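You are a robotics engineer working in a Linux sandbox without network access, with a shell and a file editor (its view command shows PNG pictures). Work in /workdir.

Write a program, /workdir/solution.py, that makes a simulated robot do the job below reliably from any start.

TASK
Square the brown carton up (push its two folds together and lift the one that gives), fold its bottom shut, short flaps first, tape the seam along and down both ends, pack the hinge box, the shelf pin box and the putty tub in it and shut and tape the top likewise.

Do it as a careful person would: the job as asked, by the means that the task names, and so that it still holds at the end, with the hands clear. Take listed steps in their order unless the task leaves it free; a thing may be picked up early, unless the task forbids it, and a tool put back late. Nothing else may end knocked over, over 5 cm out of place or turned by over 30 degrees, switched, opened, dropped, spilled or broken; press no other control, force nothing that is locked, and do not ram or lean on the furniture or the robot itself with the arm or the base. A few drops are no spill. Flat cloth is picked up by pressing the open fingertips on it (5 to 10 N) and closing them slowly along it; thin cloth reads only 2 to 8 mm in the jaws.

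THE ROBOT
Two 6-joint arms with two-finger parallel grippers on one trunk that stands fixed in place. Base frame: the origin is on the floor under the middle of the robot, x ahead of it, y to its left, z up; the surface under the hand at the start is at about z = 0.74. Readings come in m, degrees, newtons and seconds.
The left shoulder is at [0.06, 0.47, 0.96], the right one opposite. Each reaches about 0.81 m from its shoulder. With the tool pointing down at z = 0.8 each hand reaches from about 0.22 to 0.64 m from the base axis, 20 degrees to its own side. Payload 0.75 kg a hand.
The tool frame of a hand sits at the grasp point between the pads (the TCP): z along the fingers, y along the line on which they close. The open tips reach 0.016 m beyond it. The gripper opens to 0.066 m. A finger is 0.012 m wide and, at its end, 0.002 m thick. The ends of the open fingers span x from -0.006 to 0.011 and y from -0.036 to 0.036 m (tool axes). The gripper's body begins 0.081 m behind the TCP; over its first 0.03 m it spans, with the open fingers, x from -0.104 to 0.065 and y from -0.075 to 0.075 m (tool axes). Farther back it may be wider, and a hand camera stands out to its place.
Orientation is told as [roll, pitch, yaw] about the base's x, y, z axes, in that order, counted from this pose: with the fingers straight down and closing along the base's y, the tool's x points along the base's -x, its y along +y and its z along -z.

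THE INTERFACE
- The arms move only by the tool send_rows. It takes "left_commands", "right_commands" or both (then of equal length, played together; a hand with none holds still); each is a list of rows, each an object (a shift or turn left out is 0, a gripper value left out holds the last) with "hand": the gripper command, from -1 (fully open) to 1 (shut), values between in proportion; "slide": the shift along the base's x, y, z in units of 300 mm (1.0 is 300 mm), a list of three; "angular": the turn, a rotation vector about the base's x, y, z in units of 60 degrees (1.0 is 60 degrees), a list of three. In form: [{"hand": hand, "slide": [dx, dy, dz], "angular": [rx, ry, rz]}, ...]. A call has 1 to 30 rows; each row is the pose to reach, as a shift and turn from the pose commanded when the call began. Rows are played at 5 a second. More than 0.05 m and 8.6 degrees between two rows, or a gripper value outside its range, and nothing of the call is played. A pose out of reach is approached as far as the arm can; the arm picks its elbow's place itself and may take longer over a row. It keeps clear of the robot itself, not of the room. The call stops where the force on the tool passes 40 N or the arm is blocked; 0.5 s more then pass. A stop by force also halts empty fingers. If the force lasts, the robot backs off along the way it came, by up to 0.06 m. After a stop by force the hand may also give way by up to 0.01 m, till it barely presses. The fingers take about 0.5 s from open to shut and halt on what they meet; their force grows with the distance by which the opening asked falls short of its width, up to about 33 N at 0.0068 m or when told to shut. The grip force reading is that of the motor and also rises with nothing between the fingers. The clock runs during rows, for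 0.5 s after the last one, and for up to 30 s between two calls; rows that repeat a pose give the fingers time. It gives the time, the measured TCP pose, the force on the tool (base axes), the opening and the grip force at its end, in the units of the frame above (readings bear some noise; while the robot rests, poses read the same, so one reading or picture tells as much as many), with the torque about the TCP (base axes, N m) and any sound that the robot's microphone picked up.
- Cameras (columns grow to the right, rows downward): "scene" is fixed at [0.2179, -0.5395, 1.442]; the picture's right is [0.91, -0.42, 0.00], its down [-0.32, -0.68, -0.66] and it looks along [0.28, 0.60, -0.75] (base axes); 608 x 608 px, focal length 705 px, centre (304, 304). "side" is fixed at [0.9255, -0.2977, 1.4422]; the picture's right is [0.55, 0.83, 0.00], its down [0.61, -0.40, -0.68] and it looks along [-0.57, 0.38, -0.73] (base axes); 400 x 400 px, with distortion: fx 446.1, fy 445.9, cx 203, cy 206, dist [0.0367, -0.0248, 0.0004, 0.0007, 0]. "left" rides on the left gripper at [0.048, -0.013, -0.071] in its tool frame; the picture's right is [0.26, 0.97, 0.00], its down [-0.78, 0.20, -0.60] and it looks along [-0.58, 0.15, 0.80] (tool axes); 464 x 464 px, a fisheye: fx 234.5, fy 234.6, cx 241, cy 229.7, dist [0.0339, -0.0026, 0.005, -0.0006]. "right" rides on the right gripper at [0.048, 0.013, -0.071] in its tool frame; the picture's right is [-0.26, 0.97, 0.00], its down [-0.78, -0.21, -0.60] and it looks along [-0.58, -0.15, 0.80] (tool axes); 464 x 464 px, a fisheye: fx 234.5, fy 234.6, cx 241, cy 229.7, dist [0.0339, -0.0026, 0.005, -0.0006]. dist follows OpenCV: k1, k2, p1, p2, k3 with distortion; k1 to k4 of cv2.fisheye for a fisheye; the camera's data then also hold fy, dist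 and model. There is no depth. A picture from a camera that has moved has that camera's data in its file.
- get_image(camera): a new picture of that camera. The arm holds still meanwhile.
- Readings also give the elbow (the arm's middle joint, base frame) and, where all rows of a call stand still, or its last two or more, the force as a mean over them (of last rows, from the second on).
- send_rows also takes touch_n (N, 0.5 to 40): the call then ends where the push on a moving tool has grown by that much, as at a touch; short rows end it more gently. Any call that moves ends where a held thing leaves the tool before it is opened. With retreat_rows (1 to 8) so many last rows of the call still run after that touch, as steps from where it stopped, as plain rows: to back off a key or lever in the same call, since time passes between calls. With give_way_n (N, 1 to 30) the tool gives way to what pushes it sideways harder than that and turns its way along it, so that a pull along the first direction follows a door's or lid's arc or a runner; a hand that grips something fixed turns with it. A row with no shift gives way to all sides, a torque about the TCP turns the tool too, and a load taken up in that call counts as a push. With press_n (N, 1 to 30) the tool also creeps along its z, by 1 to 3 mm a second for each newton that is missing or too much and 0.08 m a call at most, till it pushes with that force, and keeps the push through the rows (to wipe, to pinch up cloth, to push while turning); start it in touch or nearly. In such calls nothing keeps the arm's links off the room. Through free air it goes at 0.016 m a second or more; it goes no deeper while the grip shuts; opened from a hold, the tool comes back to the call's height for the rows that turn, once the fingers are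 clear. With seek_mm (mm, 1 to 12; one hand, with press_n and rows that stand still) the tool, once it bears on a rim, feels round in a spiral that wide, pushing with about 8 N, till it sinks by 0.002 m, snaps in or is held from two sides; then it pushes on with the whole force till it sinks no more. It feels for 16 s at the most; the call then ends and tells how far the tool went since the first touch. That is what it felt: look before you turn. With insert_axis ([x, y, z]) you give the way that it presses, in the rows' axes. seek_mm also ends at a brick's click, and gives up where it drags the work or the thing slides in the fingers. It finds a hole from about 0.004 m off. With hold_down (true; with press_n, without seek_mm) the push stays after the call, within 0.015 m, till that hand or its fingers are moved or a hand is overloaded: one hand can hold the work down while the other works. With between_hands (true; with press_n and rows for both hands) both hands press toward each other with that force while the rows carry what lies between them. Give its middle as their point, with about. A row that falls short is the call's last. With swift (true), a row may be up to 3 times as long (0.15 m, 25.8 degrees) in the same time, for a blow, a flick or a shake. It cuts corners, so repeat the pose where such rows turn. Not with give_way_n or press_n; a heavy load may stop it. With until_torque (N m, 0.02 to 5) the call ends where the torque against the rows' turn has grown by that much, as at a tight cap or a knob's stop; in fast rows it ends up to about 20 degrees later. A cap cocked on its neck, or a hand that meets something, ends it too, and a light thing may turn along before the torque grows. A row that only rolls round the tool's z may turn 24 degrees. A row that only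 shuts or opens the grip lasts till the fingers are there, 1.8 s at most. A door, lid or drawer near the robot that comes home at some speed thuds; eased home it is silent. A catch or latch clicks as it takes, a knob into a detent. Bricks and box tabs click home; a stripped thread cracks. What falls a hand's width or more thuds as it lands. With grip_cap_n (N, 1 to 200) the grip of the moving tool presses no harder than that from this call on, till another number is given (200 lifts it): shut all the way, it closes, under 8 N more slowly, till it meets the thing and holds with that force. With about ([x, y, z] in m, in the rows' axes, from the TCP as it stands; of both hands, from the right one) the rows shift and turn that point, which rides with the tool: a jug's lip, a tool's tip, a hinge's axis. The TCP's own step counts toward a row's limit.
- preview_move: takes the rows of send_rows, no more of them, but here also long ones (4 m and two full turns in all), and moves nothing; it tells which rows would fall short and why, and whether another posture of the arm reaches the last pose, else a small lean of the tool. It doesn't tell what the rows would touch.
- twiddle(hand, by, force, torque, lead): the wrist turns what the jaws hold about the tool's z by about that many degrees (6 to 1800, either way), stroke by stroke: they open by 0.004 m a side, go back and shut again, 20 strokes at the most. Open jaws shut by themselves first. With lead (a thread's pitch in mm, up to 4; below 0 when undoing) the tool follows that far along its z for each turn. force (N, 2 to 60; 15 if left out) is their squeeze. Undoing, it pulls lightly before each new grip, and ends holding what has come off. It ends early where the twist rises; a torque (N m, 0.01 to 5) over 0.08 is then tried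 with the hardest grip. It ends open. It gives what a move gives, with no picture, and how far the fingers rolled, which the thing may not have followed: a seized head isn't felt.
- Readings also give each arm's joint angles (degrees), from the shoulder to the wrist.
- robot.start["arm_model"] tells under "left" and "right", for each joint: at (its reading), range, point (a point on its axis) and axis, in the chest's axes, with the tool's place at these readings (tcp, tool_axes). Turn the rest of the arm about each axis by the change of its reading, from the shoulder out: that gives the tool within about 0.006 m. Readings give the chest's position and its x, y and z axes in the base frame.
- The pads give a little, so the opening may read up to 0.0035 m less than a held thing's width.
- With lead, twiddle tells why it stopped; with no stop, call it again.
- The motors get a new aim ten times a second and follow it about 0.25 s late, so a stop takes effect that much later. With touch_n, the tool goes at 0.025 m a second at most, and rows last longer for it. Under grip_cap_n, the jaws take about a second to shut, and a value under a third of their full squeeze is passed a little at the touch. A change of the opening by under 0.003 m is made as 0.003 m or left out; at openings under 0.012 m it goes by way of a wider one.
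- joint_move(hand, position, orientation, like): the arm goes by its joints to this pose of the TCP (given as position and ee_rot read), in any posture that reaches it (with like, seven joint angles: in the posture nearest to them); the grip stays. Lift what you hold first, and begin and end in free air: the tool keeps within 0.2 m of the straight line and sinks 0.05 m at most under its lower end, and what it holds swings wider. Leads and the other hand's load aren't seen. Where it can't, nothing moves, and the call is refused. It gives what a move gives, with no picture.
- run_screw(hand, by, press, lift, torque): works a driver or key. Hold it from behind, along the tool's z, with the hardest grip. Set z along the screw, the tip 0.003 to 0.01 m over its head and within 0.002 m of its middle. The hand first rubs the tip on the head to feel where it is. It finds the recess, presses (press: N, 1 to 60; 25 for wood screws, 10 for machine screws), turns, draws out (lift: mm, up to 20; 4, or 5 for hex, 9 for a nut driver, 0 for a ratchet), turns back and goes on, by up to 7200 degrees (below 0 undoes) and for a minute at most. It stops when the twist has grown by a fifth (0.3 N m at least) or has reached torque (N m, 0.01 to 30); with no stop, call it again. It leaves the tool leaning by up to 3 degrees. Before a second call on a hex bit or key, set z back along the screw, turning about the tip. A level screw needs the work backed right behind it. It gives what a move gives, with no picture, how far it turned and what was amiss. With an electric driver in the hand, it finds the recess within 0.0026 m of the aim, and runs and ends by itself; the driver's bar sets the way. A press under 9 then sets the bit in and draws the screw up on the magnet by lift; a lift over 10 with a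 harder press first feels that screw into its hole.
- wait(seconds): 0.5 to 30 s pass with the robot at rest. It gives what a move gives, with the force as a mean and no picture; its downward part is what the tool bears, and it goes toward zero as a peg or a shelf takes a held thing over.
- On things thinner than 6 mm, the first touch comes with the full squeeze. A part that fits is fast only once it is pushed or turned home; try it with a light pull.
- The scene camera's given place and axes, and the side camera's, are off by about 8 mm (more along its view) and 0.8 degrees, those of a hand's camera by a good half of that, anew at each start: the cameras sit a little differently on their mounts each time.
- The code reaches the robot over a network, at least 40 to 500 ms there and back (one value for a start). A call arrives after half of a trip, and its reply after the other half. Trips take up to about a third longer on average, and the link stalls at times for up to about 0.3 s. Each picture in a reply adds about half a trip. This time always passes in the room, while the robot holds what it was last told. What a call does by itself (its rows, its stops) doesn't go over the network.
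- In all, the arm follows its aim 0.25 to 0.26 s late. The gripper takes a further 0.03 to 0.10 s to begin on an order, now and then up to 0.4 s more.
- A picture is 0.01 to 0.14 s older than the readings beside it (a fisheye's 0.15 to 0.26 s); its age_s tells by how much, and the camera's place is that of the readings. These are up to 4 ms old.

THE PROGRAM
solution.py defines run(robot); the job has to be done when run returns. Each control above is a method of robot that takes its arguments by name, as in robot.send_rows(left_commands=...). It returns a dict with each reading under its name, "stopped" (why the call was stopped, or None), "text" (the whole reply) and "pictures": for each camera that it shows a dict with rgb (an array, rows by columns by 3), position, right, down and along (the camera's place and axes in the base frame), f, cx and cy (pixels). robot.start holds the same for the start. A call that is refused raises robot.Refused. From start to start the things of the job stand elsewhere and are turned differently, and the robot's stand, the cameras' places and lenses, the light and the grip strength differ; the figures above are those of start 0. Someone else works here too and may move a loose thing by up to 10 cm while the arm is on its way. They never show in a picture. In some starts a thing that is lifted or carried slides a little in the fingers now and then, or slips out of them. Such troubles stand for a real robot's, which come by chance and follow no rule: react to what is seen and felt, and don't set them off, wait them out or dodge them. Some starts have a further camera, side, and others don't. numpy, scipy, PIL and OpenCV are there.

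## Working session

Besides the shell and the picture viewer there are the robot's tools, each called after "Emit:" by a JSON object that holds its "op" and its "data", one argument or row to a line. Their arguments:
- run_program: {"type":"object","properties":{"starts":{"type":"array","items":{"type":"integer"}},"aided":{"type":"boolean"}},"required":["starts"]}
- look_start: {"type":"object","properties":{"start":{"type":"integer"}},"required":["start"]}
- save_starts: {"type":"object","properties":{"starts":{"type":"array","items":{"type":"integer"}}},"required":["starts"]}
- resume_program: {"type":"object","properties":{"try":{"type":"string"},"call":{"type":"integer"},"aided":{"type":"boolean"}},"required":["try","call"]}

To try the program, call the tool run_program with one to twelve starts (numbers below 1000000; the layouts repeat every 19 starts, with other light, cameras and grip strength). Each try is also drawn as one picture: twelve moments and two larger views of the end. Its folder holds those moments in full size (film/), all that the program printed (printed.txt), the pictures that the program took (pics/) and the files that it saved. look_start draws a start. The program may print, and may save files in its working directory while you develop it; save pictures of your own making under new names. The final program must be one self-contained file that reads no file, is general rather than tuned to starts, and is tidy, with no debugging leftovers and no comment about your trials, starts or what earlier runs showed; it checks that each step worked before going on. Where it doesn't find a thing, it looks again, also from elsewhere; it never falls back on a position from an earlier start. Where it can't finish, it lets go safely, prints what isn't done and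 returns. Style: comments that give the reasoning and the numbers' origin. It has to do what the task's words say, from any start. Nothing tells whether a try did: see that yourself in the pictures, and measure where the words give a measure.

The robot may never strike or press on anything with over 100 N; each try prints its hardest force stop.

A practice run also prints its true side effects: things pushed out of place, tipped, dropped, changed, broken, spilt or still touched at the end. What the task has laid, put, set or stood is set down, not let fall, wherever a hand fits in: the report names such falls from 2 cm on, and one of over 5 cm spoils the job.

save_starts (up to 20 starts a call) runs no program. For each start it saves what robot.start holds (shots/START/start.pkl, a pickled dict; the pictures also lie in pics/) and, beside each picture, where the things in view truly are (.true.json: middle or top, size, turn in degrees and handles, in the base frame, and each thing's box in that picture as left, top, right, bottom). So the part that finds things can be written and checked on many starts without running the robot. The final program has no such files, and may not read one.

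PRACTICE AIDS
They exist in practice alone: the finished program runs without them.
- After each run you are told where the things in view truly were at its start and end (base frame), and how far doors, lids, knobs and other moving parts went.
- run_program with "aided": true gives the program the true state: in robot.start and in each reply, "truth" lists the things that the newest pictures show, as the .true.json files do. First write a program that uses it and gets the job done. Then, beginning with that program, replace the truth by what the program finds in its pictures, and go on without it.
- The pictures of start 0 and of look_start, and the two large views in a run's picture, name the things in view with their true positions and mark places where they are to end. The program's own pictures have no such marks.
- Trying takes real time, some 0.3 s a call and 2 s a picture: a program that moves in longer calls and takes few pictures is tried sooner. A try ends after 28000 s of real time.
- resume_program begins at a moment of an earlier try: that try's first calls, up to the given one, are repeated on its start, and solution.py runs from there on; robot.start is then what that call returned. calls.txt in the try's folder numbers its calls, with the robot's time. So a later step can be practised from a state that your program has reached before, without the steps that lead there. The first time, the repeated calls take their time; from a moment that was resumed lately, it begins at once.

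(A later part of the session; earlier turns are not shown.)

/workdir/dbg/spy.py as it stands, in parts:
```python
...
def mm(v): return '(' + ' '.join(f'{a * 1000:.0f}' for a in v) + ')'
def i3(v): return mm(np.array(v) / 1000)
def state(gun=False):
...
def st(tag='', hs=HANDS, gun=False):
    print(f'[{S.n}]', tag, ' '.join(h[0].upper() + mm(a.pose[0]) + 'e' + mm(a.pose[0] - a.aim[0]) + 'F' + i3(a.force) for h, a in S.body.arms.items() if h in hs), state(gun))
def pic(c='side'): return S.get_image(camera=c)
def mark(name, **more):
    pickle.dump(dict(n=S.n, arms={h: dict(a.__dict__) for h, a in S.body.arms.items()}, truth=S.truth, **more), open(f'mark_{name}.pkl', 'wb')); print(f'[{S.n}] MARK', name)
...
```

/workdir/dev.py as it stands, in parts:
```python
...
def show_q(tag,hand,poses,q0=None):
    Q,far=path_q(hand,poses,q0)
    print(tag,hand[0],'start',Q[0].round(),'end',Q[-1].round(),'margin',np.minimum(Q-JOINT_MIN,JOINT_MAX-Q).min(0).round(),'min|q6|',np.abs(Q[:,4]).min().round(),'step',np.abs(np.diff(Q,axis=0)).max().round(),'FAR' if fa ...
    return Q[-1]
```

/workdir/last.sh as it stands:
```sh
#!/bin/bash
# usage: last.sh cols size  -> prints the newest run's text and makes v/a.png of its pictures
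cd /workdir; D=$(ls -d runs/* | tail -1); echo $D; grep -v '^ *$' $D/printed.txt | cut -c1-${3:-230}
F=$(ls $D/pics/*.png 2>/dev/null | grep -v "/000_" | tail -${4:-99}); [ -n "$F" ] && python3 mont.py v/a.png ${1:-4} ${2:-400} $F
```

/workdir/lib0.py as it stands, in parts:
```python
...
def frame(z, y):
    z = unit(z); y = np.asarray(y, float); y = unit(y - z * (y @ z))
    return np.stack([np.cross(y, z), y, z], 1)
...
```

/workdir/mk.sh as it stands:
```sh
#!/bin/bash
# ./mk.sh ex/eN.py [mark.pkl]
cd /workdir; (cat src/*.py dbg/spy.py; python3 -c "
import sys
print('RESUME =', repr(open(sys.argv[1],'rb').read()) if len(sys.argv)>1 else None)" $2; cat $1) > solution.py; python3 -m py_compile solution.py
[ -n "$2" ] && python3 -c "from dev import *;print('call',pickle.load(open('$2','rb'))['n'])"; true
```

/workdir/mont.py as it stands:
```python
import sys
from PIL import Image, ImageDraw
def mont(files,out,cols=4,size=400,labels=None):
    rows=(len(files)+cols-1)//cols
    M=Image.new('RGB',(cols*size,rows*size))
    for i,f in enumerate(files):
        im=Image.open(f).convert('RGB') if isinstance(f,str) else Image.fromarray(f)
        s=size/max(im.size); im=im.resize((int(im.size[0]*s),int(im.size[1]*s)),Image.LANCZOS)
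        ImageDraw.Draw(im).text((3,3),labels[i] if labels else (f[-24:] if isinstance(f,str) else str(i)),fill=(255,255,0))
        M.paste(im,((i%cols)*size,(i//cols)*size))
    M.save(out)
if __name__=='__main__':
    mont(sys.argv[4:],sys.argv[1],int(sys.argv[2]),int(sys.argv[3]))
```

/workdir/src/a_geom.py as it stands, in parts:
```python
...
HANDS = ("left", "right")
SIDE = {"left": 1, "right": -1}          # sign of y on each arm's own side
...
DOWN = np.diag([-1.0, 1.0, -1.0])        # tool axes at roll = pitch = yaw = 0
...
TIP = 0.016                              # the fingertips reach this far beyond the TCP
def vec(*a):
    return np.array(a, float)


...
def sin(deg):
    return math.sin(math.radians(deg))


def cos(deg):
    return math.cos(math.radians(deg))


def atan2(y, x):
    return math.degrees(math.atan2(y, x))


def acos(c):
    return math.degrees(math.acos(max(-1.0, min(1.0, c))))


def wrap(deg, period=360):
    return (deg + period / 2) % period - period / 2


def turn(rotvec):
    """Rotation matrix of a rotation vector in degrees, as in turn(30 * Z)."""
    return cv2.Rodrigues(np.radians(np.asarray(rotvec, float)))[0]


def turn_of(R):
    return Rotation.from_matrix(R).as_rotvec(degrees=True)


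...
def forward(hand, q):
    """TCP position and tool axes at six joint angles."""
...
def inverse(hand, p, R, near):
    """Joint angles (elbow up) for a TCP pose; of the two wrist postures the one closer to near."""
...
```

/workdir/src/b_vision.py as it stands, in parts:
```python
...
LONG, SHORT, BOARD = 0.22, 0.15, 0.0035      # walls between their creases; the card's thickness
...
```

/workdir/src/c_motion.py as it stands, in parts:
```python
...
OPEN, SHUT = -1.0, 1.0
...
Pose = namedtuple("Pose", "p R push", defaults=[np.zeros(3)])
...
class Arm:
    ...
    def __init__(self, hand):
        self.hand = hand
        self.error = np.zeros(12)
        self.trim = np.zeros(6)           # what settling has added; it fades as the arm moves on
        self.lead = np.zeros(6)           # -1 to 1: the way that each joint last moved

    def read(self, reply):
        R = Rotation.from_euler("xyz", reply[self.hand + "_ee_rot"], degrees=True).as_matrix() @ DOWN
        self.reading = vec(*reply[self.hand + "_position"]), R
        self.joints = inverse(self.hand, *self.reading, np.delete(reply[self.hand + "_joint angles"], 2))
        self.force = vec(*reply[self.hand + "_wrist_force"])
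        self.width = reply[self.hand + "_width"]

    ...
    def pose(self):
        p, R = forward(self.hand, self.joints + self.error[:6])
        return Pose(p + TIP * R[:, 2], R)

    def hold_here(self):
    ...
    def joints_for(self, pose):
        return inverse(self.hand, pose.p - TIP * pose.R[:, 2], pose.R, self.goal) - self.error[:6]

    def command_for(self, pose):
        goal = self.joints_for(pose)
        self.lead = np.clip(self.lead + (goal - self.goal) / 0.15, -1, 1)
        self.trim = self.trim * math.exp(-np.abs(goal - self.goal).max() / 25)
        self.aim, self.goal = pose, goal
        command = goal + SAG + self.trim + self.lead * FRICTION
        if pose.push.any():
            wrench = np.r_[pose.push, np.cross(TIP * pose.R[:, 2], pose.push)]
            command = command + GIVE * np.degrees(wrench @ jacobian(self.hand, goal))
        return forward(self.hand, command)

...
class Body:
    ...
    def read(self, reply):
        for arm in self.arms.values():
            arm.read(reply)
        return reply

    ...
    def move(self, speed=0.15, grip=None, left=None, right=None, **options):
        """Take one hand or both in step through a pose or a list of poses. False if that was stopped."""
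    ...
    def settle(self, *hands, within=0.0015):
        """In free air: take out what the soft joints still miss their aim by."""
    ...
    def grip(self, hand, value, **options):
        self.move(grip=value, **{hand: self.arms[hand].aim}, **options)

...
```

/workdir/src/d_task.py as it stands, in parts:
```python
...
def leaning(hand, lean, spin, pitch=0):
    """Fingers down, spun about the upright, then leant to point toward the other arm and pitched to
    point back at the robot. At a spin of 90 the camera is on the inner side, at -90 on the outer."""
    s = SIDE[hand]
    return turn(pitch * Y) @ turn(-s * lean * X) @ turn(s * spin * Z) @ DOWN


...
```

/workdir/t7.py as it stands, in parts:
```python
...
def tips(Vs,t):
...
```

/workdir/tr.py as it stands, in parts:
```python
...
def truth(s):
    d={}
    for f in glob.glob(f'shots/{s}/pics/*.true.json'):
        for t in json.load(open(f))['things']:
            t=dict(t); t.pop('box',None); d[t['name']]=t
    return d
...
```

View /workdir/v/a.png

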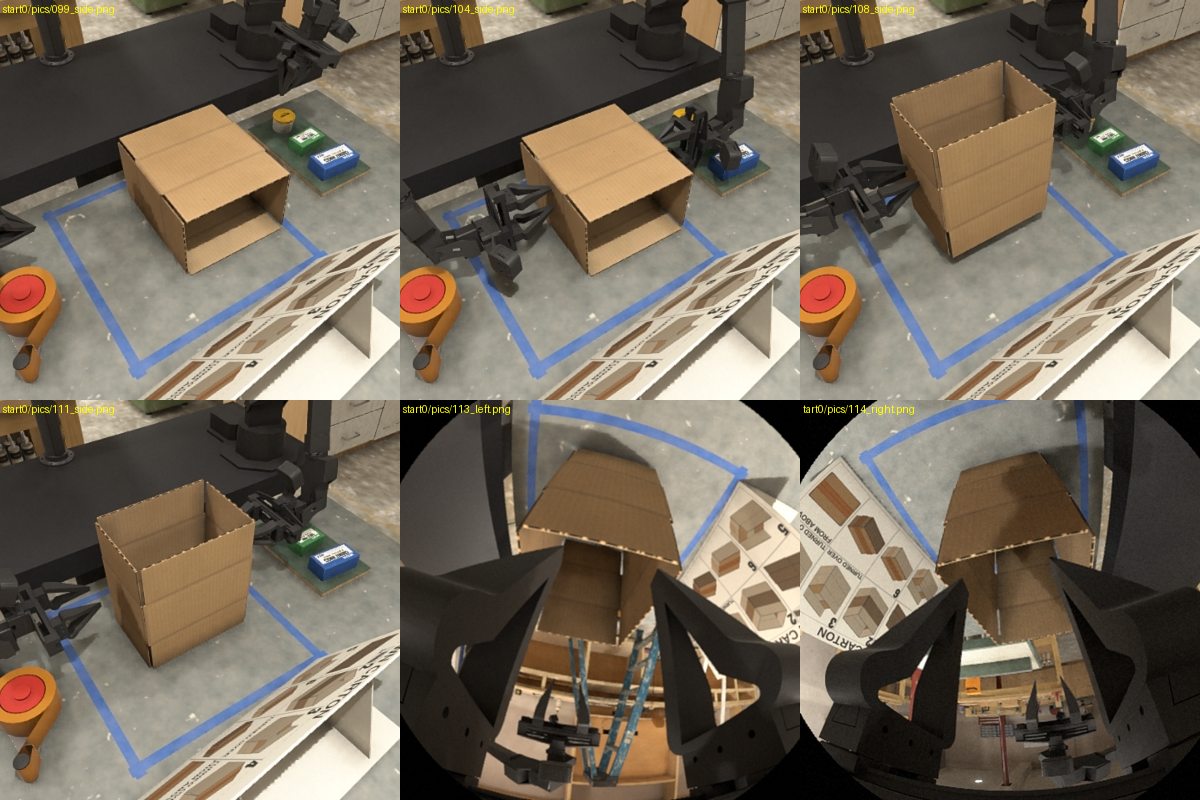

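```bash
cd /workdir; cat > ex/f8.py <<'EOF'
def main(b):
    c=vec(.3855,.013,.9135)
    def P(h,a,r=.04,off=0):
        s=SIDE[h]; lean=np.interp(a,(0,90,130),(50,35,22)); R=leaning(h,lean,90)
        d=vec(0,-s*sin(a),cos(a)); n=vec(0,s*cos(a),sin(a))
        lead=max(-.009*R[:,0]@n,.004*R[:,0]@n)
        return Pose(c+s*.11*Y+r*d+(BOARD+lead+off)*n,R)
    def go(As,**o): return b.move(**{h:[P(h,*np.atleast_1d(a)) for a in As] for h in HANDS},**o)
    b.move(grip=SHUT,**{h:[Pose(vec(.38,SIDE[h]*.17,1.06),leaning(h,30,sp)) for sp in (0,90)] for h in HANDS})
    go([(0,.04,.02)]); b.settle(*HANDS); now=0
    for peak,hold in ((30,0),(60,0),(90,0),(90,5),(110,5),(130,5)):
        go(np.linspace(now,peak,8),speed=.05); st((peak,hold))
        if hold: S.wait(seconds=hold)
        if peak>=110: pic()
        now=max(-10,peak-80); go(np.linspace(peak,now,8),speed=.05); S.wait(seconds=2); st('rest',())
    pic(); mark('short')
EOF
./mk.sh ex/f8.py runs/024_start0/mark_up.pkl
```

```text
call 87
```

Emit:
{"op": "resume_program", "data": {
  "try": "024_start0",
  "call": 87,
  "aided": true
}}

```text
start 0: the program ran to its end; ended at 374 s after 28 calls; force stops 0; side effects: none; picture: runs/025_start0/film.png
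truly, at the start (base frame, m): brown carton middle [0.38, -0.095, 0.742], turned 90.0 degrees; hinge box middle [0.45, 0.378, 0.77], turned -94.0 degrees; brown carton inside top [0.425, -0.095, 0.818], turned 90.0 degrees; shelf pin box middle [0.36, 0.38, 0.767], turned -86.0 degrees; putty tub middle [0.275, 0.381, 0.772], turned -91.0 degrees; brown carton front top flap middle [0.291, -0.095, 0.742], turned to 0.0 degrees (shut 90.0, open 0.0); brown carton back top flap middle [0.291, 0.055, 0.751], turned to 0.0 degrees (shut 90.0, open 0.0); brown carton left top flap middle [0.295, -0.13, 0.748], turned to 0.0 degrees (shut 90.0, open 0.0); brown carton back wall middle [0.38, 0.055, 0.751], turned to 178.0 degrees (shut 90.0, open 0.0); brown carton left wall middle [0.38, -0.13, 0.748], turned to 2.0 degrees (shut 90.0, open 0.0); returns board middle [0.365, 0.379, 0.746], turned -91.0 degrees; brown carton right top flap middle [0.295, 0.09, 0.744], turned to -0.0 degrees (shut 90.0, open 0.0); brown carton left bottom flap middle [0.465, -0.13, 0.748], turned to 0.0 degrees (shut 90.0, open 0.0); brown carton front bottom flap middle [0.469, -0.095, 0.742], turned to 0.0 degrees (shut 90.0, open 0.0); brown carton back bottom flap middle [0.469, 0.055, 0.751], turned to 0.0 degrees (shut 90.0, open 0.0); red tape gun middle [0.384, -0.331, 0.769], turned 11.0 degrees
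truly, at the end (base frame, m): brown carton middle [0.457, 0.007, 0.866], turned 90.0 degrees; hinge box middle [0.45, 0.378, 0.77], turned -94.0 degrees; brown carton inside top [0.38, 0.007, 0.911], turned 90.0 degrees; shelf pin box middle [0.36, 0.38, 0.767], turned -86.0 degrees; putty tub middle [0.275, 0.381, 0.772], turned -91.0 degrees; brown carton left bottom flap middle [0.381, -0.068, 0.931], turned to 62.9 degrees (shut 90.0, open 0.0); brown carton right bottom flap middle [0.378, 0.087, 0.93], turned to 64.0 degrees (shut 90.0, open 0.0); brown carton right wall middle [0.38, 0.122, 0.866], turned to 87.4 degrees (shut 90.0, open 0.0); brown carton left wall middle [0.38, -0.102, 0.866], turned to 87.4 degrees (shut 90.0, open 0.0); brown carton front bottom flap middle [0.456, 0.007, 0.955], turned to 0.3 degrees (shut 90.0, open 0.0); brown carton back bottom flap middle [0.303, 0.013, 0.955], turned to -0.1 degrees (shut 90.0, open 0.0); brown carton back wall middle [0.303, 0.013, 0.866], turned to 92.6 degrees (shut 90.0, open 0.0); brown carton right top flap middle [0.38, 0.122, 0.782], turned to 0.0 degrees (shut 90.0, open 0.0); brown carton left top flap middle [0.38, -0.102, 0.782], turned to -0.0 degrees (shut 90.0, open 0.0); brown carton front top flap middle [0.456, 0.007, 0.778], turned to 1.0 degrees (shut 90.0, open 0.0); brown carton back top flap middle [0.304, 0.013, 0.778], turned to 2.0 degrees (shut 90.0, open 0.0)
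truly, parts that move: brown carton front top flap turns from 90 (shut) to 0 (open) degrees: 0 at the start, -0.1 to 5.1 on the way, 1 at the end; brown carton back top flap turns from 90 (shut) to 0 (open) degrees: 0 at the start, -1.2 to 2 on the way, 2 at the end; brown carton left top flap turns from 90 (shut) to 0 (open) degrees: 0 at the start, 0 to 0 on the way, -0 at the end; brown carton back wall turns from 90 (shut) to 0 (open) degrees: 178 at the start, 88.1 to 178 on the way, 92.6 at the end; brown carton left wall turns from 90 (shut) to 0 (open) degrees: 2 at the start, 2 to 91.9 on the way, 87.4 at the end; brown carton right top flap turns from 90 (shut) to 0 (open) degrees: -0 at the start, -0 to -0 on the way, 0 at the end; brown carton left bottom flap turns from 90 (shut) to 0 (open) degrees: 0 at the start, 0 to 106.1 on the way, 62.9 at the end; brown carton front bottom flap turns from 90 (shut) to 0 (open) degrees: 0 at the start, 0 to 0.5 on the way, 0.3 at the end
```

```bash
cd /workdir && ./last.sh 3 400 200 3
```

```text
runs/025_start0
[92] (30, 0) L(394 118 952)e(9 10 1)F(-6 8 2) R(398 -94 951)e(12 -12 -0)F(-4 -8 1) LB=17 RB=18 W=89 carton(462 11 866) y90.0 t90
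[94] rest  LB=5 RB=6 W=89 carton(462 11 866) y90.0 t90
[95] (60, 0) L(396 99 939)e(10 9 2)F(-4 8 2) R(395 -72 939)e(10 -8 2)F(-4 -8 2) LB=50 RB=47 W=89 carton(462 11 866) y90.0 t90
[97] rest  LB=23 RB=22 BT=2 W=88 carton(453 10 866) y91.0 t90
[98] (90, 0) L(391 86 923)e(5 3 4)F(-5 6 5) R(393 -61 924)e(7 -4 5)F(-4 -6 5) LB=79 RB=80 FT=4 W=88 carton(459 10 866) y91.0 t90
[100] rest  LB=39 RB=40 BT=2 W=88 carton(454 10 866) y91.0 t90
[101] (90, 5) L(389 86 923)e(4 3 4)F(-5 6 5) R(390 -58 925)e(4 -1 5)F(-3 -4 5) LB=79 RB=80 FT=4 W=87 carton(458 10 866) y91.0 t90
[104] rest  LB=46 RB=46 BT=2 FT=2 W=87 carton(455 9 866) y91.0 t90
[105] (110, 5) L(390 85 911)e(4 2 5)F(-4 6 5) R(390 -58 911)e(5 -1 5)F(-5 -5 4) LB=99 RB=99 FT=4 W=88 carton(459 9 866) y91.0 t90
[109] rest  LB=58 RB=58 BT=2 W=88 carton(456 9 866) y91.0 t90
[110] (130, 5) L(394 88 906)e(9 0 13)F(-6 8 11) R(393 -59 906)e(8 3 13)F(-2 -2 9) LB=106 RB=108 FT=5 W=87 carton(463 8 866) y90.0 t90
[114] rest  LB=63 RB=64 BT=2 W=87 carton(457 7 866) y90.0 t90
[115] MARK short
```

```bash
cd /workdir; cat > ex/f9.py <<'EOF'
def main(b):
    b.move(**{h:[Pose(vec(.38,SIDE[h]*.13,1.05),leaning(h,30,90)),Pose(vec(.36,SIDE[h]*.25,1.05),leaning(h,30,90))] for h in HANDS},grip=-.2)
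    c=vec(.38,.01,0)
    def G(a,z): return Pose(c+turn(a*Z)@vec(-.0767,0,z),turn(a*Z)@leaning('right',0,90))
    b.move(right=[G(0,1.03)]); b.settle('right'); b.move(right=G(0,.93),speed=.06); b.grip('right',SHUT); st('pinch',['right'])
    b.move(right=[G(0,.945)]); st('lift',['right']); b.move(right=[G(a,.945) for a in range(0,91,10)]); b.move(right=G(90,.93),speed=.04); st('down',['right']); b.grip('right',-.2); b.move(right=G(90,1.04)); st('free',())
    T=S.truth; c=(vec(*T['front bottom flap']['pivot'])+T['back bottom flap']['pivot'])/2; print(c); mark('yawed',c=c)
    def P(h,a,r=.06,off=0,f=0):
        s=SIDE[h]; lean=np.interp(a,(0,90,130),(50,35,22)); R=leaning(h,lean,90)
        d=vec(0,-s*sin(a),cos(a)); n=vec(0,s*cos(a),sin(a))
        lead=max(-.009*R[:,0]@n,.004*R[:,0]@n)
        return Pose(c+s*.075*Y+r*d+(BOARD+lead+off)*n,R,-f*n)
    def go(As,**o): return b.move(**{h:[P(h,*np.atleast_1d(a)) for a in As] for h in HANDS},**o)
    b.move(**{h:Pose(vec(.38,SIDE[h]*.15,1.04),leaning(h,30,90)) for h in HANDS})
    go([(0,.06,.02)]); b.settle(*HANDS)
    for a in (10,20,35,50,65,80,90):
        go([(a,.055,0,5)],speed=.04); st(a)
        if a in (20,50,90): pic()
    mark('long',c=c)
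EOF
./mk.sh ex/f9.py runs/025_start0/mark_short.pkl
```

```text
call 115
```

Emit:
{"op": "resume_program", "data": {
  "try": "025_start0",
  "call": 115,
  "aided": true
}}

```text
start 0: the program ran to its end; ended at 416 s after 27 calls; force stops 0; side effects: return carton is still touched; return carton back is still touched; return carton back bottom is still touched; return carton front bottom is still touched; picture: runs/026_start0/film.png
truly, at the start (base frame, m): brown carton middle [0.38, -0.095, 0.742], turned 90.0 degrees; hinge box middle [0.45, 0.378, 0.77], turned -94.0 degrees; brown carton inside top [0.425, -0.095, 0.818], turned 90.0 degrees; shelf pin box middle [0.36, 0.38, 0.767], turned -86.0 degrees; putty tub middle [0.275, 0.381, 0.772], turned -91.0 degrees; brown carton front top flap middle [0.291, -0.095, 0.742], turned to 0.0 degrees (shut 90.0, open 0.0); brown carton back top flap middle [0.291, 0.055, 0.751], turned to 0.0 degrees (shut 90.0, open 0.0); brown carton left top flap middle [0.295, -0.13, 0.748], turned to 0.0 degrees (shut 90.0, open 0.0); brown carton back wall middle [0.38, 0.055, 0.751], turned to 178.0 degrees (shut 90.0, open 0.0); brown carton left wall middle [0.38, -0.13, 0.748], turned to 2.0 degrees (shut 90.0, open 0.0); returns board middle [0.365, 0.379, 0.746], turned -91.0 degrees; brown carton right top flap middle [0.295, 0.09, 0.744], turned to -0.0 degrees (shut 90.0, open 0.0); brown carton left bottom flap middle [0.465, -0.13, 0.748], turned to 0.0 degrees (shut 90.0, open 0.0); brown carton front bottom flap middle [0.469, -0.095, 0.742], turned to 0.0 degrees (shut 90.0, open 0.0); brown carton back bottom flap middle [0.469, 0.055, 0.751], turned to 0.0 degrees (shut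 90.0, open 0.0); red tape gun middle [0.384, -0.331, 0.769], turned 11.0 degrees
truly, at the end (base frame, m): brown carton middle [0.383, 0.078, 0.866], turned -179.0 degrees; hinge box middle [0.45, 0.378, 0.77], turned -94.0 degrees; brown carton inside top [0.384, 0.001, 0.911], turned -179.0 degrees; shelf pin box middle [0.36, 0.38, 0.767], turned -86.0 degrees; putty tub middle [0.275, 0.381, 0.772], turned -91.0 degrees; brown carton front bottom flap middle [0.383, 0.077, 0.955], turned to 1.5 degrees (shut 90.0, open 0.0); brown carton back bottom flap middle [0.384, -0.074, 0.955], turned to 1.5 degrees (shut 90.0, open 0.0); brown carton back wall middle [0.384, -0.076, 0.866], turned to 90.5 degrees (shut 90.0, open 0.0); brown carton left bottom flap middle [0.461, 0.002, 0.931], turned to 62.8 degrees (shut 90.0, open 0.0); brown carton left wall middle [0.495, 0.002, 0.866], turned to 89.5 degrees (shut 90.0, open 0.0); brown carton front top flap middle [0.383, 0.077, 0.778], turned to 1.2 degrees (shut 90.0, open 0.0); brown carton back top flap middle [0.384, -0.075, 0.778], turned to 0.6 degrees (shut 90.0, open 0.0); brown carton right bottom flap middle [0.306, 0.0, 0.93], turned to 63.8 degrees (shut 90.0, open 0.0); brown carton left top flap middle [0.495, 0.002, 0.782], turned to -0.0 degrees (shut 90.0, open 0.0); brown carton right wall middle [0.271, 0.0, 0.866], turned to 89.5 degrees (shut 90.0, open 0.0); brown carton right top flap middle [0.271, 0.0, 0.782], turned to 0.0 degrees (shut 90.0, open 0.0)
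truly, parts that move: brown carton front top flap turns from 90 (shut) to 0 (open) degrees: 0 at the start, -0.1 to 5.1 on the way, 1.2 at the end; brown carton back top flap turns from 90 (shut) to 0 (open) degrees: 0 at the start, -1.2 to 2 on the way, 0.6 at the end; brown carton left top flap turns from 90 (shut) to 0 (open) degrees: 0 at the start, 0 to 0 on the way, -0 at the end; brown carton back wall turns from 90 (shut) to 0 (open) degrees: 178 at the start, 90.1 to 178 on the way, 90.5 at the end; brown carton left wall turns from 90 (shut) to 0 (open) degrees: 2 at the start, 2 to 89.9 on the way, 89.5 at the end; brown carton right top flap turns from 90 (shut) to 0 (open) degrees: -0 at the start, -0 to -0 on the way, 0 at the end; brown carton left bottom flap turns from 90 (shut) to 0 (open) degrees: 0 at the start, 0 to 106.1 on the way, 62.8 at the end; brown carton front bottom flap turns from 90 (shut) to 0 (open) degrees: 0 at the start, 0 to 6 on the way, 1.5 at the end
```

```bash
cd /workdir && ./last.sh 3 400 200 3
```

```text
runs/026_start0
[123] pinch R(302 8 922)e(-1 -2 -8)F(3 5 0) LB=63 RB=64 W=87 carton(460 7 867) y90.0 t90
[124] lift R(303 10 944)e(-0 0 -1)F(-2 -4 -4) BB=-2 LB=63 RB=64 W=87 carton(459 9 881) y90.0 t87
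[126] down R(381 -67 928)e(1 -1 -2)F(0 -1 2) LB=63 RB=64 W=87 carton(385 83 868) y-180.0 t88
[128] free  LB=63 RB=64 W=87 carton(384 80 866) y-180.0 t90
[0.381 0.003 0.917]
[128] MARK yawed
[133] 10 L(385 81 969)e(4 5 -3)F(-5 12 1) R(384 -75 975)e(3 -4 2)F(-4 -12 2) BB=6 FB=6 LB=63 RB=64 W=90 carton(384 78 866) y180.0 t90
[134] 20 L(395 82 964)e(15 16 -7)F(-4 16 2) R(397 -76 970)e(16 -16 -1)F(-4 -16 0) BB=6 FB=6 LB=63 RB=64 W=90 carton(384 79 866) y180.0 t90
[136] 35 L(410 84 956)e(30 33 -9)F(-6 27 1) R(411 -77 958)e(31 -32 -7)F(-5 -26 2) BB=6 FB=6 LB=63 RB=64 W=90 carton(384 79 866) y180.0 t90
[137] 50 L(424 86 942)e(44 48 -13)F(-4 29 2) R(425 -79 945)e(44 -46 -10)F(-5 -30 2) BB=6 FB=6 LB=63 RB=64 FT=2 W=90 carton(384 79 866) y180.0 t90
[139] 65 L(430 90 931)e(50 60 -13)F(-4 6 -1) R(431 -82 934)e(51 -58 -10)F(-4 -7 1) BB=3 FB=3 LB=63 RB=64 FT=2 W=90 carton(384 79 866) y180.0 t90
[140] 80 L(435 91 916)e(54 66 -15)F(-5 9 -1) R(436 -83 918)e(55 -64 -13)F(-5 -8 -1) BB=3 FB=2 LB=63 RB=64 W=90 carton(384 80 866) y180.0 t90
[141] 90 L(437 90 913)e(56 67 -10)F(-8 12 6) R(439 -83 914)e(59 -66 -9)F(-6 -11 5) BB=2 LB=63 RB=64 W=90 carton(383 78 866) y-179.0 t90
[142] MARK long
```

View /workdir/v/a.png

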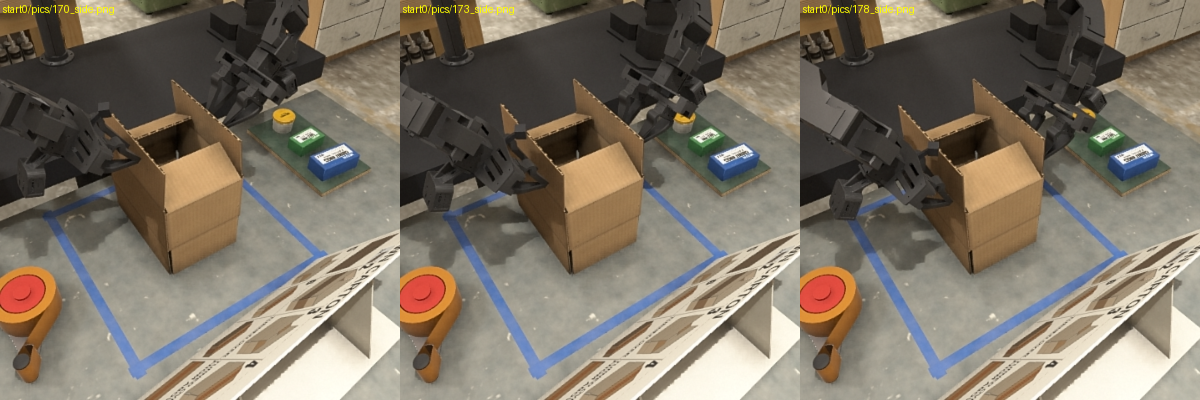

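```bash
cd /workdir; cat > ex/f8.py <<'EOF'
def main(b):
    c=vec(.3855,.013,.9135)
    def P(h,d,z,w=.066,f=0,fz=0):
        s=SIDE[h]; return Pose(c+vec(.03,s*(.11-d+w/2),z),leaning(h,0,0,-15),vec(0,-s*f,-fz))
    def go(As,**o): return b.move(**{h:[P(h,*a) for a in As] for h in HANDS},**o)
    go([(-.03,.12),(-.025,.06)],grip=OPEN); b.settle(*HANDS)
    go([(-.005,.06),(0,.06,.066,3),(.03,.048,.066,3,2),(.042,.025,.066,2,4),(.045,0,.066,0,4)],speed=.05); st('90')
    go([(.045,-.035,.066,-2,3)],speed=.05); st('130'); pic()
    for w,hold in ((.031,5),(.024,5),(.016,5),(.016,20)):
        g=(.03-w)/.04
        go([(w-.0035,-.035,w,0,2)],grip=g); S.wait(seconds=hold); st((w,hold,b.left.width))
        go([(.045,-.035)],grip=OPEN); go([(.045,.04)],speed=.05); st('rest',()); S.wait(seconds=10); st('rest',())
        if w==.024: pic()
        if hold<20: go([(.045,-.035,.066,-2,3)],speed=.05)
    pic(); mark('short')
EOF
./mk.sh ex/f8.py runs/024_start0/mark_up.pkl
```

```text
call 87
```

Emit:
{"op": "resume_program", "data": {
  "try": "024_start0",
  "call": 87,
  "aided": true
}}

```text
start 0: the program ran to its end; ended at 421 s after 32 calls; force stops 0; side effects: none; picture: runs/027_start0/film.png
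truly, at the start (base frame, m): brown carton middle [0.38, -0.095, 0.742], turned 90.0 degrees; hinge box middle [0.45, 0.378, 0.77], turned -94.0 degrees; brown carton inside top [0.425, -0.095, 0.818], turned 90.0 degrees; shelf pin box middle [0.36, 0.38, 0.767], turned -86.0 degrees; putty tub middle [0.275, 0.381, 0.772], turned -91.0 degrees; brown carton front top flap middle [0.291, -0.095, 0.742], turned to 0.0 degrees (shut 90.0, open 0.0); brown carton back top flap middle [0.291, 0.055, 0.751], turned to 0.0 degrees (shut 90.0, open 0.0); brown carton left top flap middle [0.295, -0.13, 0.748], turned to 0.0 degrees (shut 90.0, open 0.0); brown carton back wall middle [0.38, 0.055, 0.751], turned to 178.0 degrees (shut 90.0, open 0.0); brown carton left wall middle [0.38, -0.13, 0.748], turned to 2.0 degrees (shut 90.0, open 0.0); returns board middle [0.365, 0.379, 0.746], turned -91.0 degrees; brown carton right top flap middle [0.295, 0.09, 0.744], turned to -0.0 degrees (shut 90.0, open 0.0); brown carton left bottom flap middle [0.465, -0.13, 0.748], turned to 0.0 degrees (shut 90.0, open 0.0); brown carton front bottom flap middle [0.469, -0.095, 0.742], turned to 0.0 degrees (shut 90.0, open 0.0); brown carton back bottom flap middle [0.469, 0.055, 0.751], turned to 0.0 degrees (shut 90.0, open 0.0); red tape gun middle [0.384, -0.331, 0.769], turned 11.0 degrees
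truly, at the end (base frame, m): brown carton middle [0.448, 0.009, 0.866], turned 90.0 degrees; hinge box middle [0.45, 0.378, 0.77], turned -94.0 degrees; brown carton inside top [0.371, 0.009, 0.911], turned 90.0 degrees; shelf pin box middle [0.36, 0.38, 0.767], turned -86.0 degrees; putty tub middle [0.275, 0.381, 0.772], turned -91.0 degrees; brown carton left bottom flap middle [0.373, -0.062, 0.909], turned to 96.5 degrees (shut 90.0, open 0.0); brown carton right bottom flap middle [0.37, 0.086, 0.909], turned to 96.2 degrees (shut 90.0, open 0.0); brown carton front bottom flap middle [0.448, 0.009, 0.955], turned to 0.1 degrees (shut 90.0, open 0.0); brown carton left wall middle [0.372, -0.1, 0.866], turned to 87.6 degrees (shut 90.0, open 0.0); brown carton right wall middle [0.371, 0.123, 0.866], turned to 87.6 degrees (shut 90.0, open 0.0); brown carton back bottom flap middle [0.295, 0.014, 0.955], turned to 0.0 degrees (shut 90.0, open 0.0); brown carton back wall middle [0.295, 0.014, 0.866], turned to 92.4 degrees (shut 90.0, open 0.0); brown carton left top flap middle [0.372, -0.1, 0.782], turned to -0.0 degrees (shut 90.0, open 0.0); brown carton right top flap middle [0.371, 0.123, 0.782], turned to 0.0 degrees (shut 90.0, open 0.0); brown carton front top flap middle [0.448, 0.009, 0.778], turned to 1.0 degrees (shut 90.0, open 0.0); brown carton back top flap middle [0.295, 0.014, 0.778], turned to 0.4 degrees (shut 90.0, open 0.0)
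truly, parts that move: brown carton front top flap turns from 90 (shut) to 0 (open) degrees: 0 at the start, -0.5 to 1.6 on the way, 1 at the end; brown carton back top flap turns from 90 (shut) to 0 (open) degrees: 0 at the start, -1.2 to 0.8 on the way, 0.4 at the end; brown carton left top flap turns from 90 (shut) to 0 (open) degrees: 0 at the start, 0 to 0 on the way, -0 at the end; brown carton back wall turns from 90 (shut) to 0 (open) degrees: 178 at the start, 90.9 to 178 on the way, 92.4 at the end; brown carton left wall turns from 90 (shut) to 0 (open) degrees: 2 at the start, 2 to 89.1 on the way, 87.6 at the end; brown carton right top flap turns from 90 (shut) to 0 (open) degrees: -0 at the start, -0 to -0 on the way, 0 at the end; brown carton left bottom flap turns from 90 (shut) to 0 (open) degrees: 0 at the start, 0 to 158.8 on the way, 96.5 at the end; brown carton front bottom flap turns from 90 (shut) to 0 (open) degrees: 0 at the start, 0 to 0.1 on the way, 0.1 at the end
```

```bash
cd /workdir && ./last.sh 3 400 200 3
```

```text
runs/027_start0
[92] 90 L(413 106 913)e(-3 -5 -0)F(1 -2 5) R(412 -81 914)e(-3 4 1)F(1 3 5) LB=94 RB=94 W=89 carton(460 12 866) y90.0 t90
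[93] 130 L(416 113 878)e(1 2 -0)F(1 -2 6) R(416 -87 878)e(0 -2 -1)F(0 1 6) LB=134 RB=131 W=89 carton(462 12 866) y90.0 t90
[96] (0.031, 5, 0.034) L(413 110 875)e(-3 -1 -4)F(-2 -0 2) R(412 -84 875)e(-4 1 -4)F(-0 2 4) LB=145 RB=144 W=89 carton(459 11 866) y90.0 t90
[98] rest  LB=86 RB=86 W=89 carton(458 11 866) y90.0 t90
[99] rest  LB=86 RB=86 W=89 carton(458 11 866) y90.0 t90
[102] (0.024, 5, 0.0285) L(413 111 876)e(-3 -3 -3)F(5 -8 -0) R(413 -88 872)e(-3 1 -6)F(5 8 -1) LB=151 RB=148 W=88 carton(456 10 867) y90.0 t90
[104] rest  LB=91 RB=90 W=88 carton(456 9 866) y90.0 t90
[105] rest  LB=91 RB=90 W=88 carton(456 9 866) y90.0 t90
[109] (0.016, 5, 0.0218) L(412 116 872)e(-4 -3 -7)F(6 -9 -1) R(413 -90 871)e(-3 2 -8)F(4 7 -1) LB=159 RB=159 W=88 carton(452 10 868) y90.0 t91
[111] rest  LB=96 RB=96 W=88 carton(452 11 866) y90.0 t90
[112] rest  LB=96 RB=96 W=88 carton(452 11 866) y90.0 t90
[115] (0.016, 20, 0.0216) L(413 116 872)e(-2 -3 -7)F(6 -8 -3) R(412 -90 872)e(-3 2 -7)F(6 10 -1) LB=158 RB=158 W=88 carton(448 10 870) y90.0 t91
[117] rest  LB=96 RB=96 W=88 carton(448 9 866) y90.0 t90
[118] rest  LB=96 RB=96 W=88 carton(448 9 866) y90.0 t90
[119] MARK short
```

```bash
cd /workdir; ls runs/00[2-7]*/pics/*.png | tr '\n' ' ' | sed 's/runs\///g; s/_start0\/pics//g'; python3 - <<'EOF'
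import cv2, numpy as np
a=cv2.imread('/workdir/shots/0/pics/000_scene.png')[440:608,300:560]
b=cv2.imread('/workdir/runs/024_start0/pics/099_side.png')[250:400,0:100]
a=cv2.resize(a,None,fx=3.5,fy=3.5,interpolation=cv2.INTER_CUBIC); b=cv2.resize(b,(392,588),interpolation=cv2.INTER_CUBIC)
cv2.imwrite('/workdir/v/b.png',np.hstack([a,b]))
EOF
python3 mont.py v/a.png 3 464 $(ls runs/003*/pics/*right.png runs/002*/pics/*right.png| grep -v 000_ | head -6)
```

```text
002/000_left.png 002/000_right.png 002/000_scene.png 002/000_side.png 002/002_right.png 002/004_right.png 002/007_right.png 002/009_right.png 002/010_scene.png 002/011_side.png 002/015_scene.png 002/016_side.png 002/017_left.png 002/018_right.png 003/000_left.png 003/000_right.png 003/000_scene.png 003/000_side.png 003/022_scene.png 003/023_side.png 003/024_left.png 003/025_right.png 003/033_side.png 003/038_side.png 003/042_side.png 004/000_left.png 004/000_right.png 004/000_scene.png 004/000_side.png 004/005_right.png 004/007_right.png 004/013_side.png 004/014_scene.png 004/021_side.png 004/027_side.png 004/028_scene.png 004/030_side.png 004/031_scene.png 005/000_left.png 005/000_right.png 005/000_scene.png 005/000_side.png 005/018_side.png 005/024_side.png 005/025_left.png 005/026_right.png 005/029_side.png 005/030_left.png 006/023_side.png 006/029_side.png 006/030_left.png 006/031_right.png 006/034_side.png 006/035_left.png 007/000_left.png 007/000_right.png 007/000_scene.png 007/000_side.png 007/002_left.png 007/005_left.png 007/008_left.png 007/010_left.png 007/012_right.png 007/015_right.png 007/017_right.png 007/020_right.png 007/022_right.png 
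```

View /workdir/v/a.png

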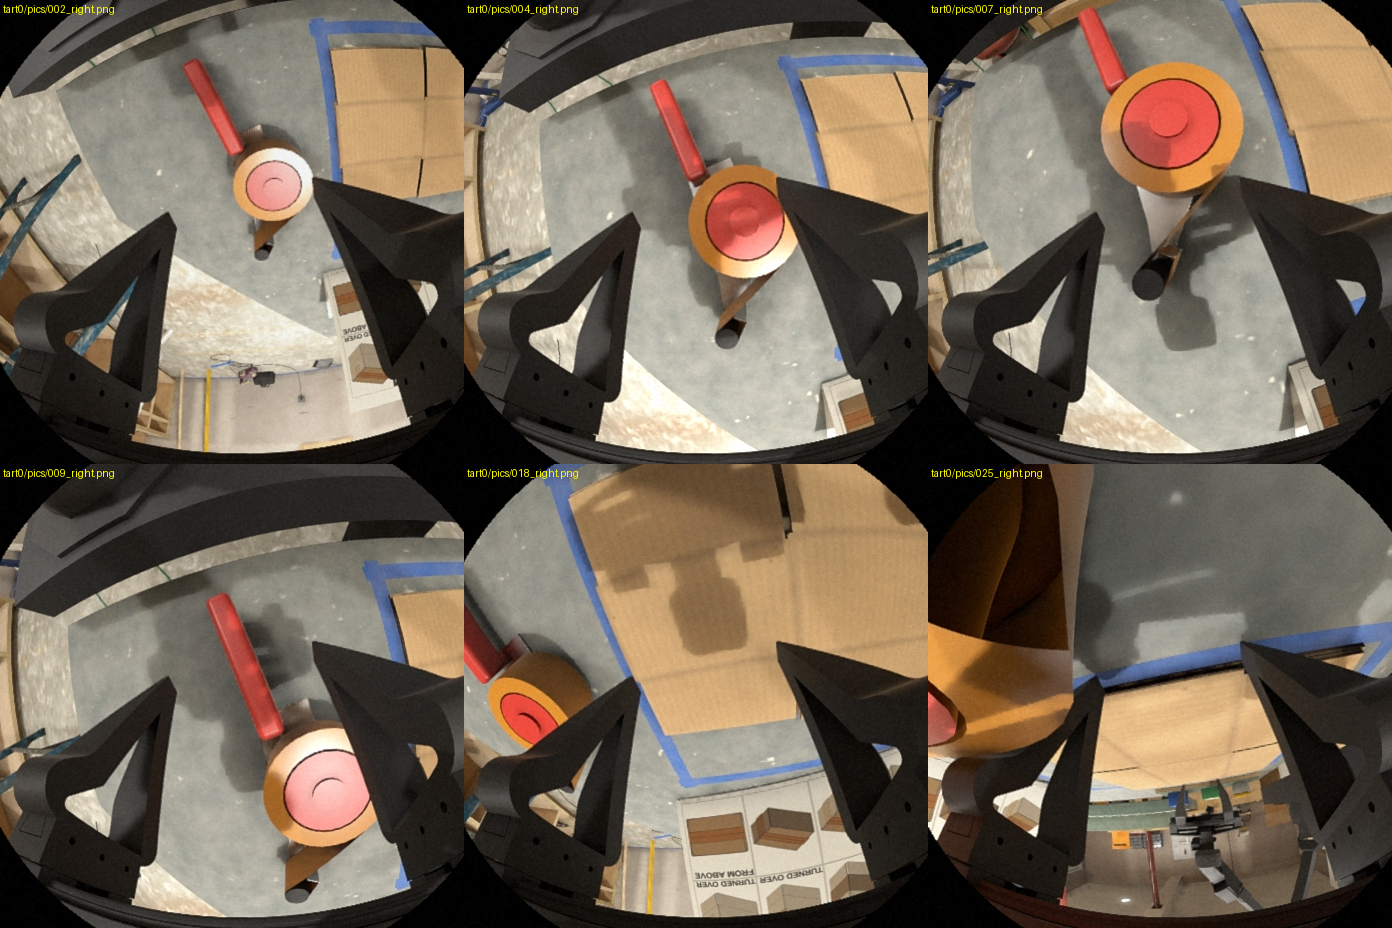

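```bash
cd /workdir && python3 - <<'EOF'
s=open('src/c_motion.py').read()
s=s.replace('''        self.lead = np.zeros(6)           # -1 to 1: the way that each joint last moved
''','''        self.lead = np.zeros(6)           # -1 to 1: the way that each joint last moved
        self.point, self.frame = TIP * Z, np.eye(3)      # what poses refer to, in the tool frame
''')
s=s.replace('''        return Pose(p + TIP * R[:, 2], R)
''','''        return Pose(p + R @ self.point, R @ self.frame)

    def steer(self, thing=None):
        """From now on poses are those of a held thing that is at this pose now, or of the bare tips."""
        p, R = forward(self.hand, self.joints + self.error[:6])
        self.point, self.frame = (R.T @ (thing.p - p), R.T @ thing.R) if thing else (TIP * Z, np.eye(3))
        p, R = forward(self.hand, self.goal + self.error[:6])
        self.aim = Pose(p + R @ self.point, R @ self.frame, self.aim.push)
''')
s=s.replace('''        return inverse(self.hand, pose.p - TIP * pose.R[:, 2], pose.R, self.goal) - self.error[:6]
''','''        R = pose.R @ self.frame.T
        return inverse(self.hand, pose.p - R @ self.point, R, self.goal) - self.error[:6]
''')
s=s.replace("np.cross(TIP * pose.R[:, 2], pose.push)","np.cross(pose.R @ self.frame.T @ self.point, pose.push)")
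open('src/c_motion.py','w').write(s)
EOF
cat >> dbg/spy.py <<'EOF'
def gun_true(G0):
    t=S.truth['red tape gun']; c=np.array(t['centre']); h=np.array(t['handles'][0])
    def res(x):
        G=turn(x)@G0
        return np.r_[(G@vec(0.0931,0.0176,0)-(c-h))*1000, wrap(atan2(G[1,0],G[0,0])-t['yaw'])*math.hypot(G[0,0],G[1,0])*1.5, (acos(G[2,2])-t['tilt'])*1.5, x*0.005]
    G=turn(least_squares(res,np.ones(3)).x)@G0
    return Pose((h+c-G@vec(0.0931,0.0176,0))/2+G@vec(.2346,-.033,0),G)
def gt(tag=''):
    a=S.body.right; g=gun_true(a.pose.R)
    print(f'[{S.n}]',tag,'roller',mm(g.p),'e',mm(g.p-a.aim.p),'slip',mm(g.p-a.pose.p),i3(turn_of(a.pose.R.T@g.R)),'F',i3(a.force),'w',a.width,'' if 'red tape gun' in S.seen else 'STALE',state())
def carton_c(end='bottom'):
    T=S.truth; f,k=vec(*T[f'front {end} flap']['pivot']),vec(*T[f'back {end} flap']['pivot']); a=T[f'front {end} flap']['axis']
    return (f+k)/2, wrap(atan2(a[1],a[0]),180)
EOF
cat > ex/f9.py <<'EOF'
def main(b):
    b.move(**{h:[Pose(vec(.41,SIDE[h]*.11,1.04),leaning(h,0,0,-15)),Pose(vec(.36,SIDE[h]*.25,1.05),leaning(h,30,90))] for h in HANDS},grip=-.2)
    c=carton_c()[0]*(1,1,0); c1=vec(.335,-.02,0)
    def G(a,z): return Pose(c+(c1-c)*a/90+turn(a*Z)@vec(-.0767,0,z),turn(a*Z)@leaning('right',0,90))
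    b.move(right=[G(0,1.03)]); b.settle('right'); b.move(right=G(0,.93),speed=.06); b.grip('right',SHUT)
    b.move(right=[G(a,.945) for a in range(0,91,10)]); b.move(right=G(90,.93),speed=.04); b.grip('right',-.2); b.move(right=G(90,1.04)); st('free',())
    c,yaw=carton_c(); print(c,yaw); mark('yawed',c=c)
    def P(h,a,r=.045,off=0,f=0,dx=0):
        s=SIDE[h]; lean=np.interp(a,(0,90),(50,35)); R=leaning(h,lean,90)
        d=vec(0,-s*sin(a),cos(a)); n=vec(0,s*cos(a),sin(a))
        lead=max(-.009*R[:,0]@n,.004*R[:,0]@n)
        return Pose(c+s*.0767*Y+r*d+(BOARD/2+lead+off)*n+dx*X,R,-f*n)
    def go(As,**o): return b.move(**{h:[P(h,*np.atleast_1d(a)) for a in As] for h in HANDS},**o)
    b.move(**{h:Pose(vec(c[0],c[1]+SIDE[h]*.15,1.04),leaning(h,30,90)) for h in HANDS},grip=SHUT)
    go([(0,.05,.02)]); b.settle(*HANDS)
    for a in (10,30,50,70,90):
        go([(a-10,.05,0,5),(a,.05,0,5)],speed=.04); st(a)
    go([(90,.05,0,9)]); st('hard'); pic(); S.wait(seconds=5)
    go([(a,.05) for a in (80,70,60,50,40)],speed=.05); st('rest')
    b.move(right=[Pose(vec(.34,-.2,1.03),leaning('right',30,90)),Pose(vec(.34,-.33,1.0),leaning('right',0,0))],left=[Pose(c+vec(0,.1,.12),leaning('left',0,0)),Pose(c+vec(0,.03,.12),leaning('left',0,-90))],grip=OPEN)
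    H=lambda z,f=0: Pose(c+vec(-.01,0,z),leaning('left',0,-180),-f*Z)
    b.move(left=H(.07)); b.settle('left'); b.move(left=[H(.04),H(.002,10)],speed=.04); st('held',['left']); pic(); mark('held',c=c)
    g=gun_true(np.eye(3)); o=g.p-g.R@vec(.2346,-.033,0); R=g.R@turn(-15*Y)@DOWN; p=o+g.R@vec(.046,0,-.022)
    b.move(right=Pose(p-.07*R[:,2],R),grip=-.2); b.settle('right'); b.move(right=Pose(p,R),speed=.05); b.settle('right'); b.grip('right',SHUT); st('grip',['right'],True)
    b.right.steer(gun_true(np.eye(3))); gt(); mark('grip',c=c)
    g=b.right.aim; yaw=atan2(g.R[1,0],g.R[0,0])
    for k in (.15,.3,.5,.75,1):
        b.move(right=Pose(g.p+vec(-.12*k,0,.012*k*(1-k)*4),turn((yaw+(-90-yaw)*k*k)*Z)@turn(90*k*Y),2*Z),speed=.08); gt(k)
    b.move(right=Pose(vec(.48,-.25,.87),b.right.aim.R,3*Z)); gt(); pic(); pic('right'); mark('gun',c=c)
EOF
./mk.sh ex/f9.py runs/027_start0/mark_short.pkl; cat > t9.py <<'EOF'
from dev import *
GR=turn(-15*Y)@DOWN; yaw=11; g=vec(.53,-.354,.769)
def H(p,G): return Pose(p+G@(vec(.046,0,-.022)-vec(.2346,-.033,0)),G@GR)
P=[H(g+vec(-.12*k,0,0),turn((yaw+(-90-yaw)*k*k)*Z)@turn(90*k*Y)) for k in np.linspace(0,1,11)]
q=show_q('up','right',P)
U=turn(-90*Z)@turn(90*Y)
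show_q('tape','right',[P[-1],H(vec(.48,-.25,.87),U),H(vec(.48,-.02,.87),U),H(vec(.46,-.02,.93),U),H(vec(.21,-.02,.93),turn(-45*Y)@U),H(vec(.21,-.02,.80),turn(-50*Y)@U)],q)
EOF
python3 t9.py
```

```text
call 119
up r start [ 24.  15. 143. -26.   8.  39.] end [-10.  22. 110.  72.  87.  47.] margin [149.  41.  35. 103.  28. 123.] min|q6| 8.0 step 12.0 
tape r start [-10.  22. 110.  72.  87.  47.] end [  93.   11.  139. -161.   52.  -60.] margin [82. 33. 39. -4. 39. 78.] min|q6| 15.0 step 350.0 
```

```bash
cd /workdir && cat > t9.py <<'EOF'
from dev import *
U=turn(-90*Z)@turn(90*Y)
for al in (15,30,45):
  GR=turn(-al*Y)@DOWN
  def H(p,G): return Pose(p+G@(vec(.046,0,-.022)-vec(.2346,-.033,0)),G@GR)
  for top in (.92,.852):
    print(al,top,end=' '); q=vec(-10,22,110,72,87,47); cx=.335
    for p,b in ((vec(cx+.125,0,top-.05),0),(vec(cx+.11,0,top+.012),0),(vec(cx,0,top+.012),0),(vec(cx-.11,0,top+.012),0),(vec(cx-.125,0,top),30),(vec(cx-.125,0,top-.05),48)):
        h=H(p,turn(-b*Y)@U); q=inverse('right',h.p-TIP*h.R[:,2],h.R,q); print(q[3:].round(),end=' ')
    print()
EOF
python3 t9.py
```

```text
15 0.92 [79. 55. 87.] [73. 57. 98.] [81. 46. 88.] [87. 34. 83.] [161.  11. -13.] [ 24. -34. 114.] 
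15 0.852 [86. 54. 75.] [81. 54. 84.] [92. 45. 71.] [106.  35.  60.] [171.  25. -24.] [ 18. -48. 121.] 
30 0.92 [ 54.  61. 110.] [ 50.  66. 120.] [ 52.  52. 115.] [ 48.  39. 121.] [142. -15.   8.] [ 72. -32.  71.] 
30 0.852 [61. 54. 98.] [ 56.  58. 107.] [ 61.  45. 101.] [ 63.  32. 103.] [82. -9. 69.] [ 54. -38.  93.] 
45 0.92 [ 34.  81. 132.] [ 33.  88. 138.] [ 31.  67. 134.] [ 25.  56. 143.] [148. -39.   3.] [105. -44.  42.] 
45 0.852 [ 38.  65. 120.] [ 35.  73. 127.] [ 35.  56. 126.] [ 30.  45. 135.] [136. -29.  17.] [ 91. -43.  60.] 
```

```bash
cd /workdir && sed -i 's/c1=vec(.335,-.02,0)/c1=vec(.38,-.03,0)/' ex/f9.py && python3 - <<'EOF'
s=open('dbg/spy.py').read()
print('update' in s)
EOF
./mk.sh ex/f9.py runs/027_start0/mark_short.pkl
```

```text
True
call 119
```

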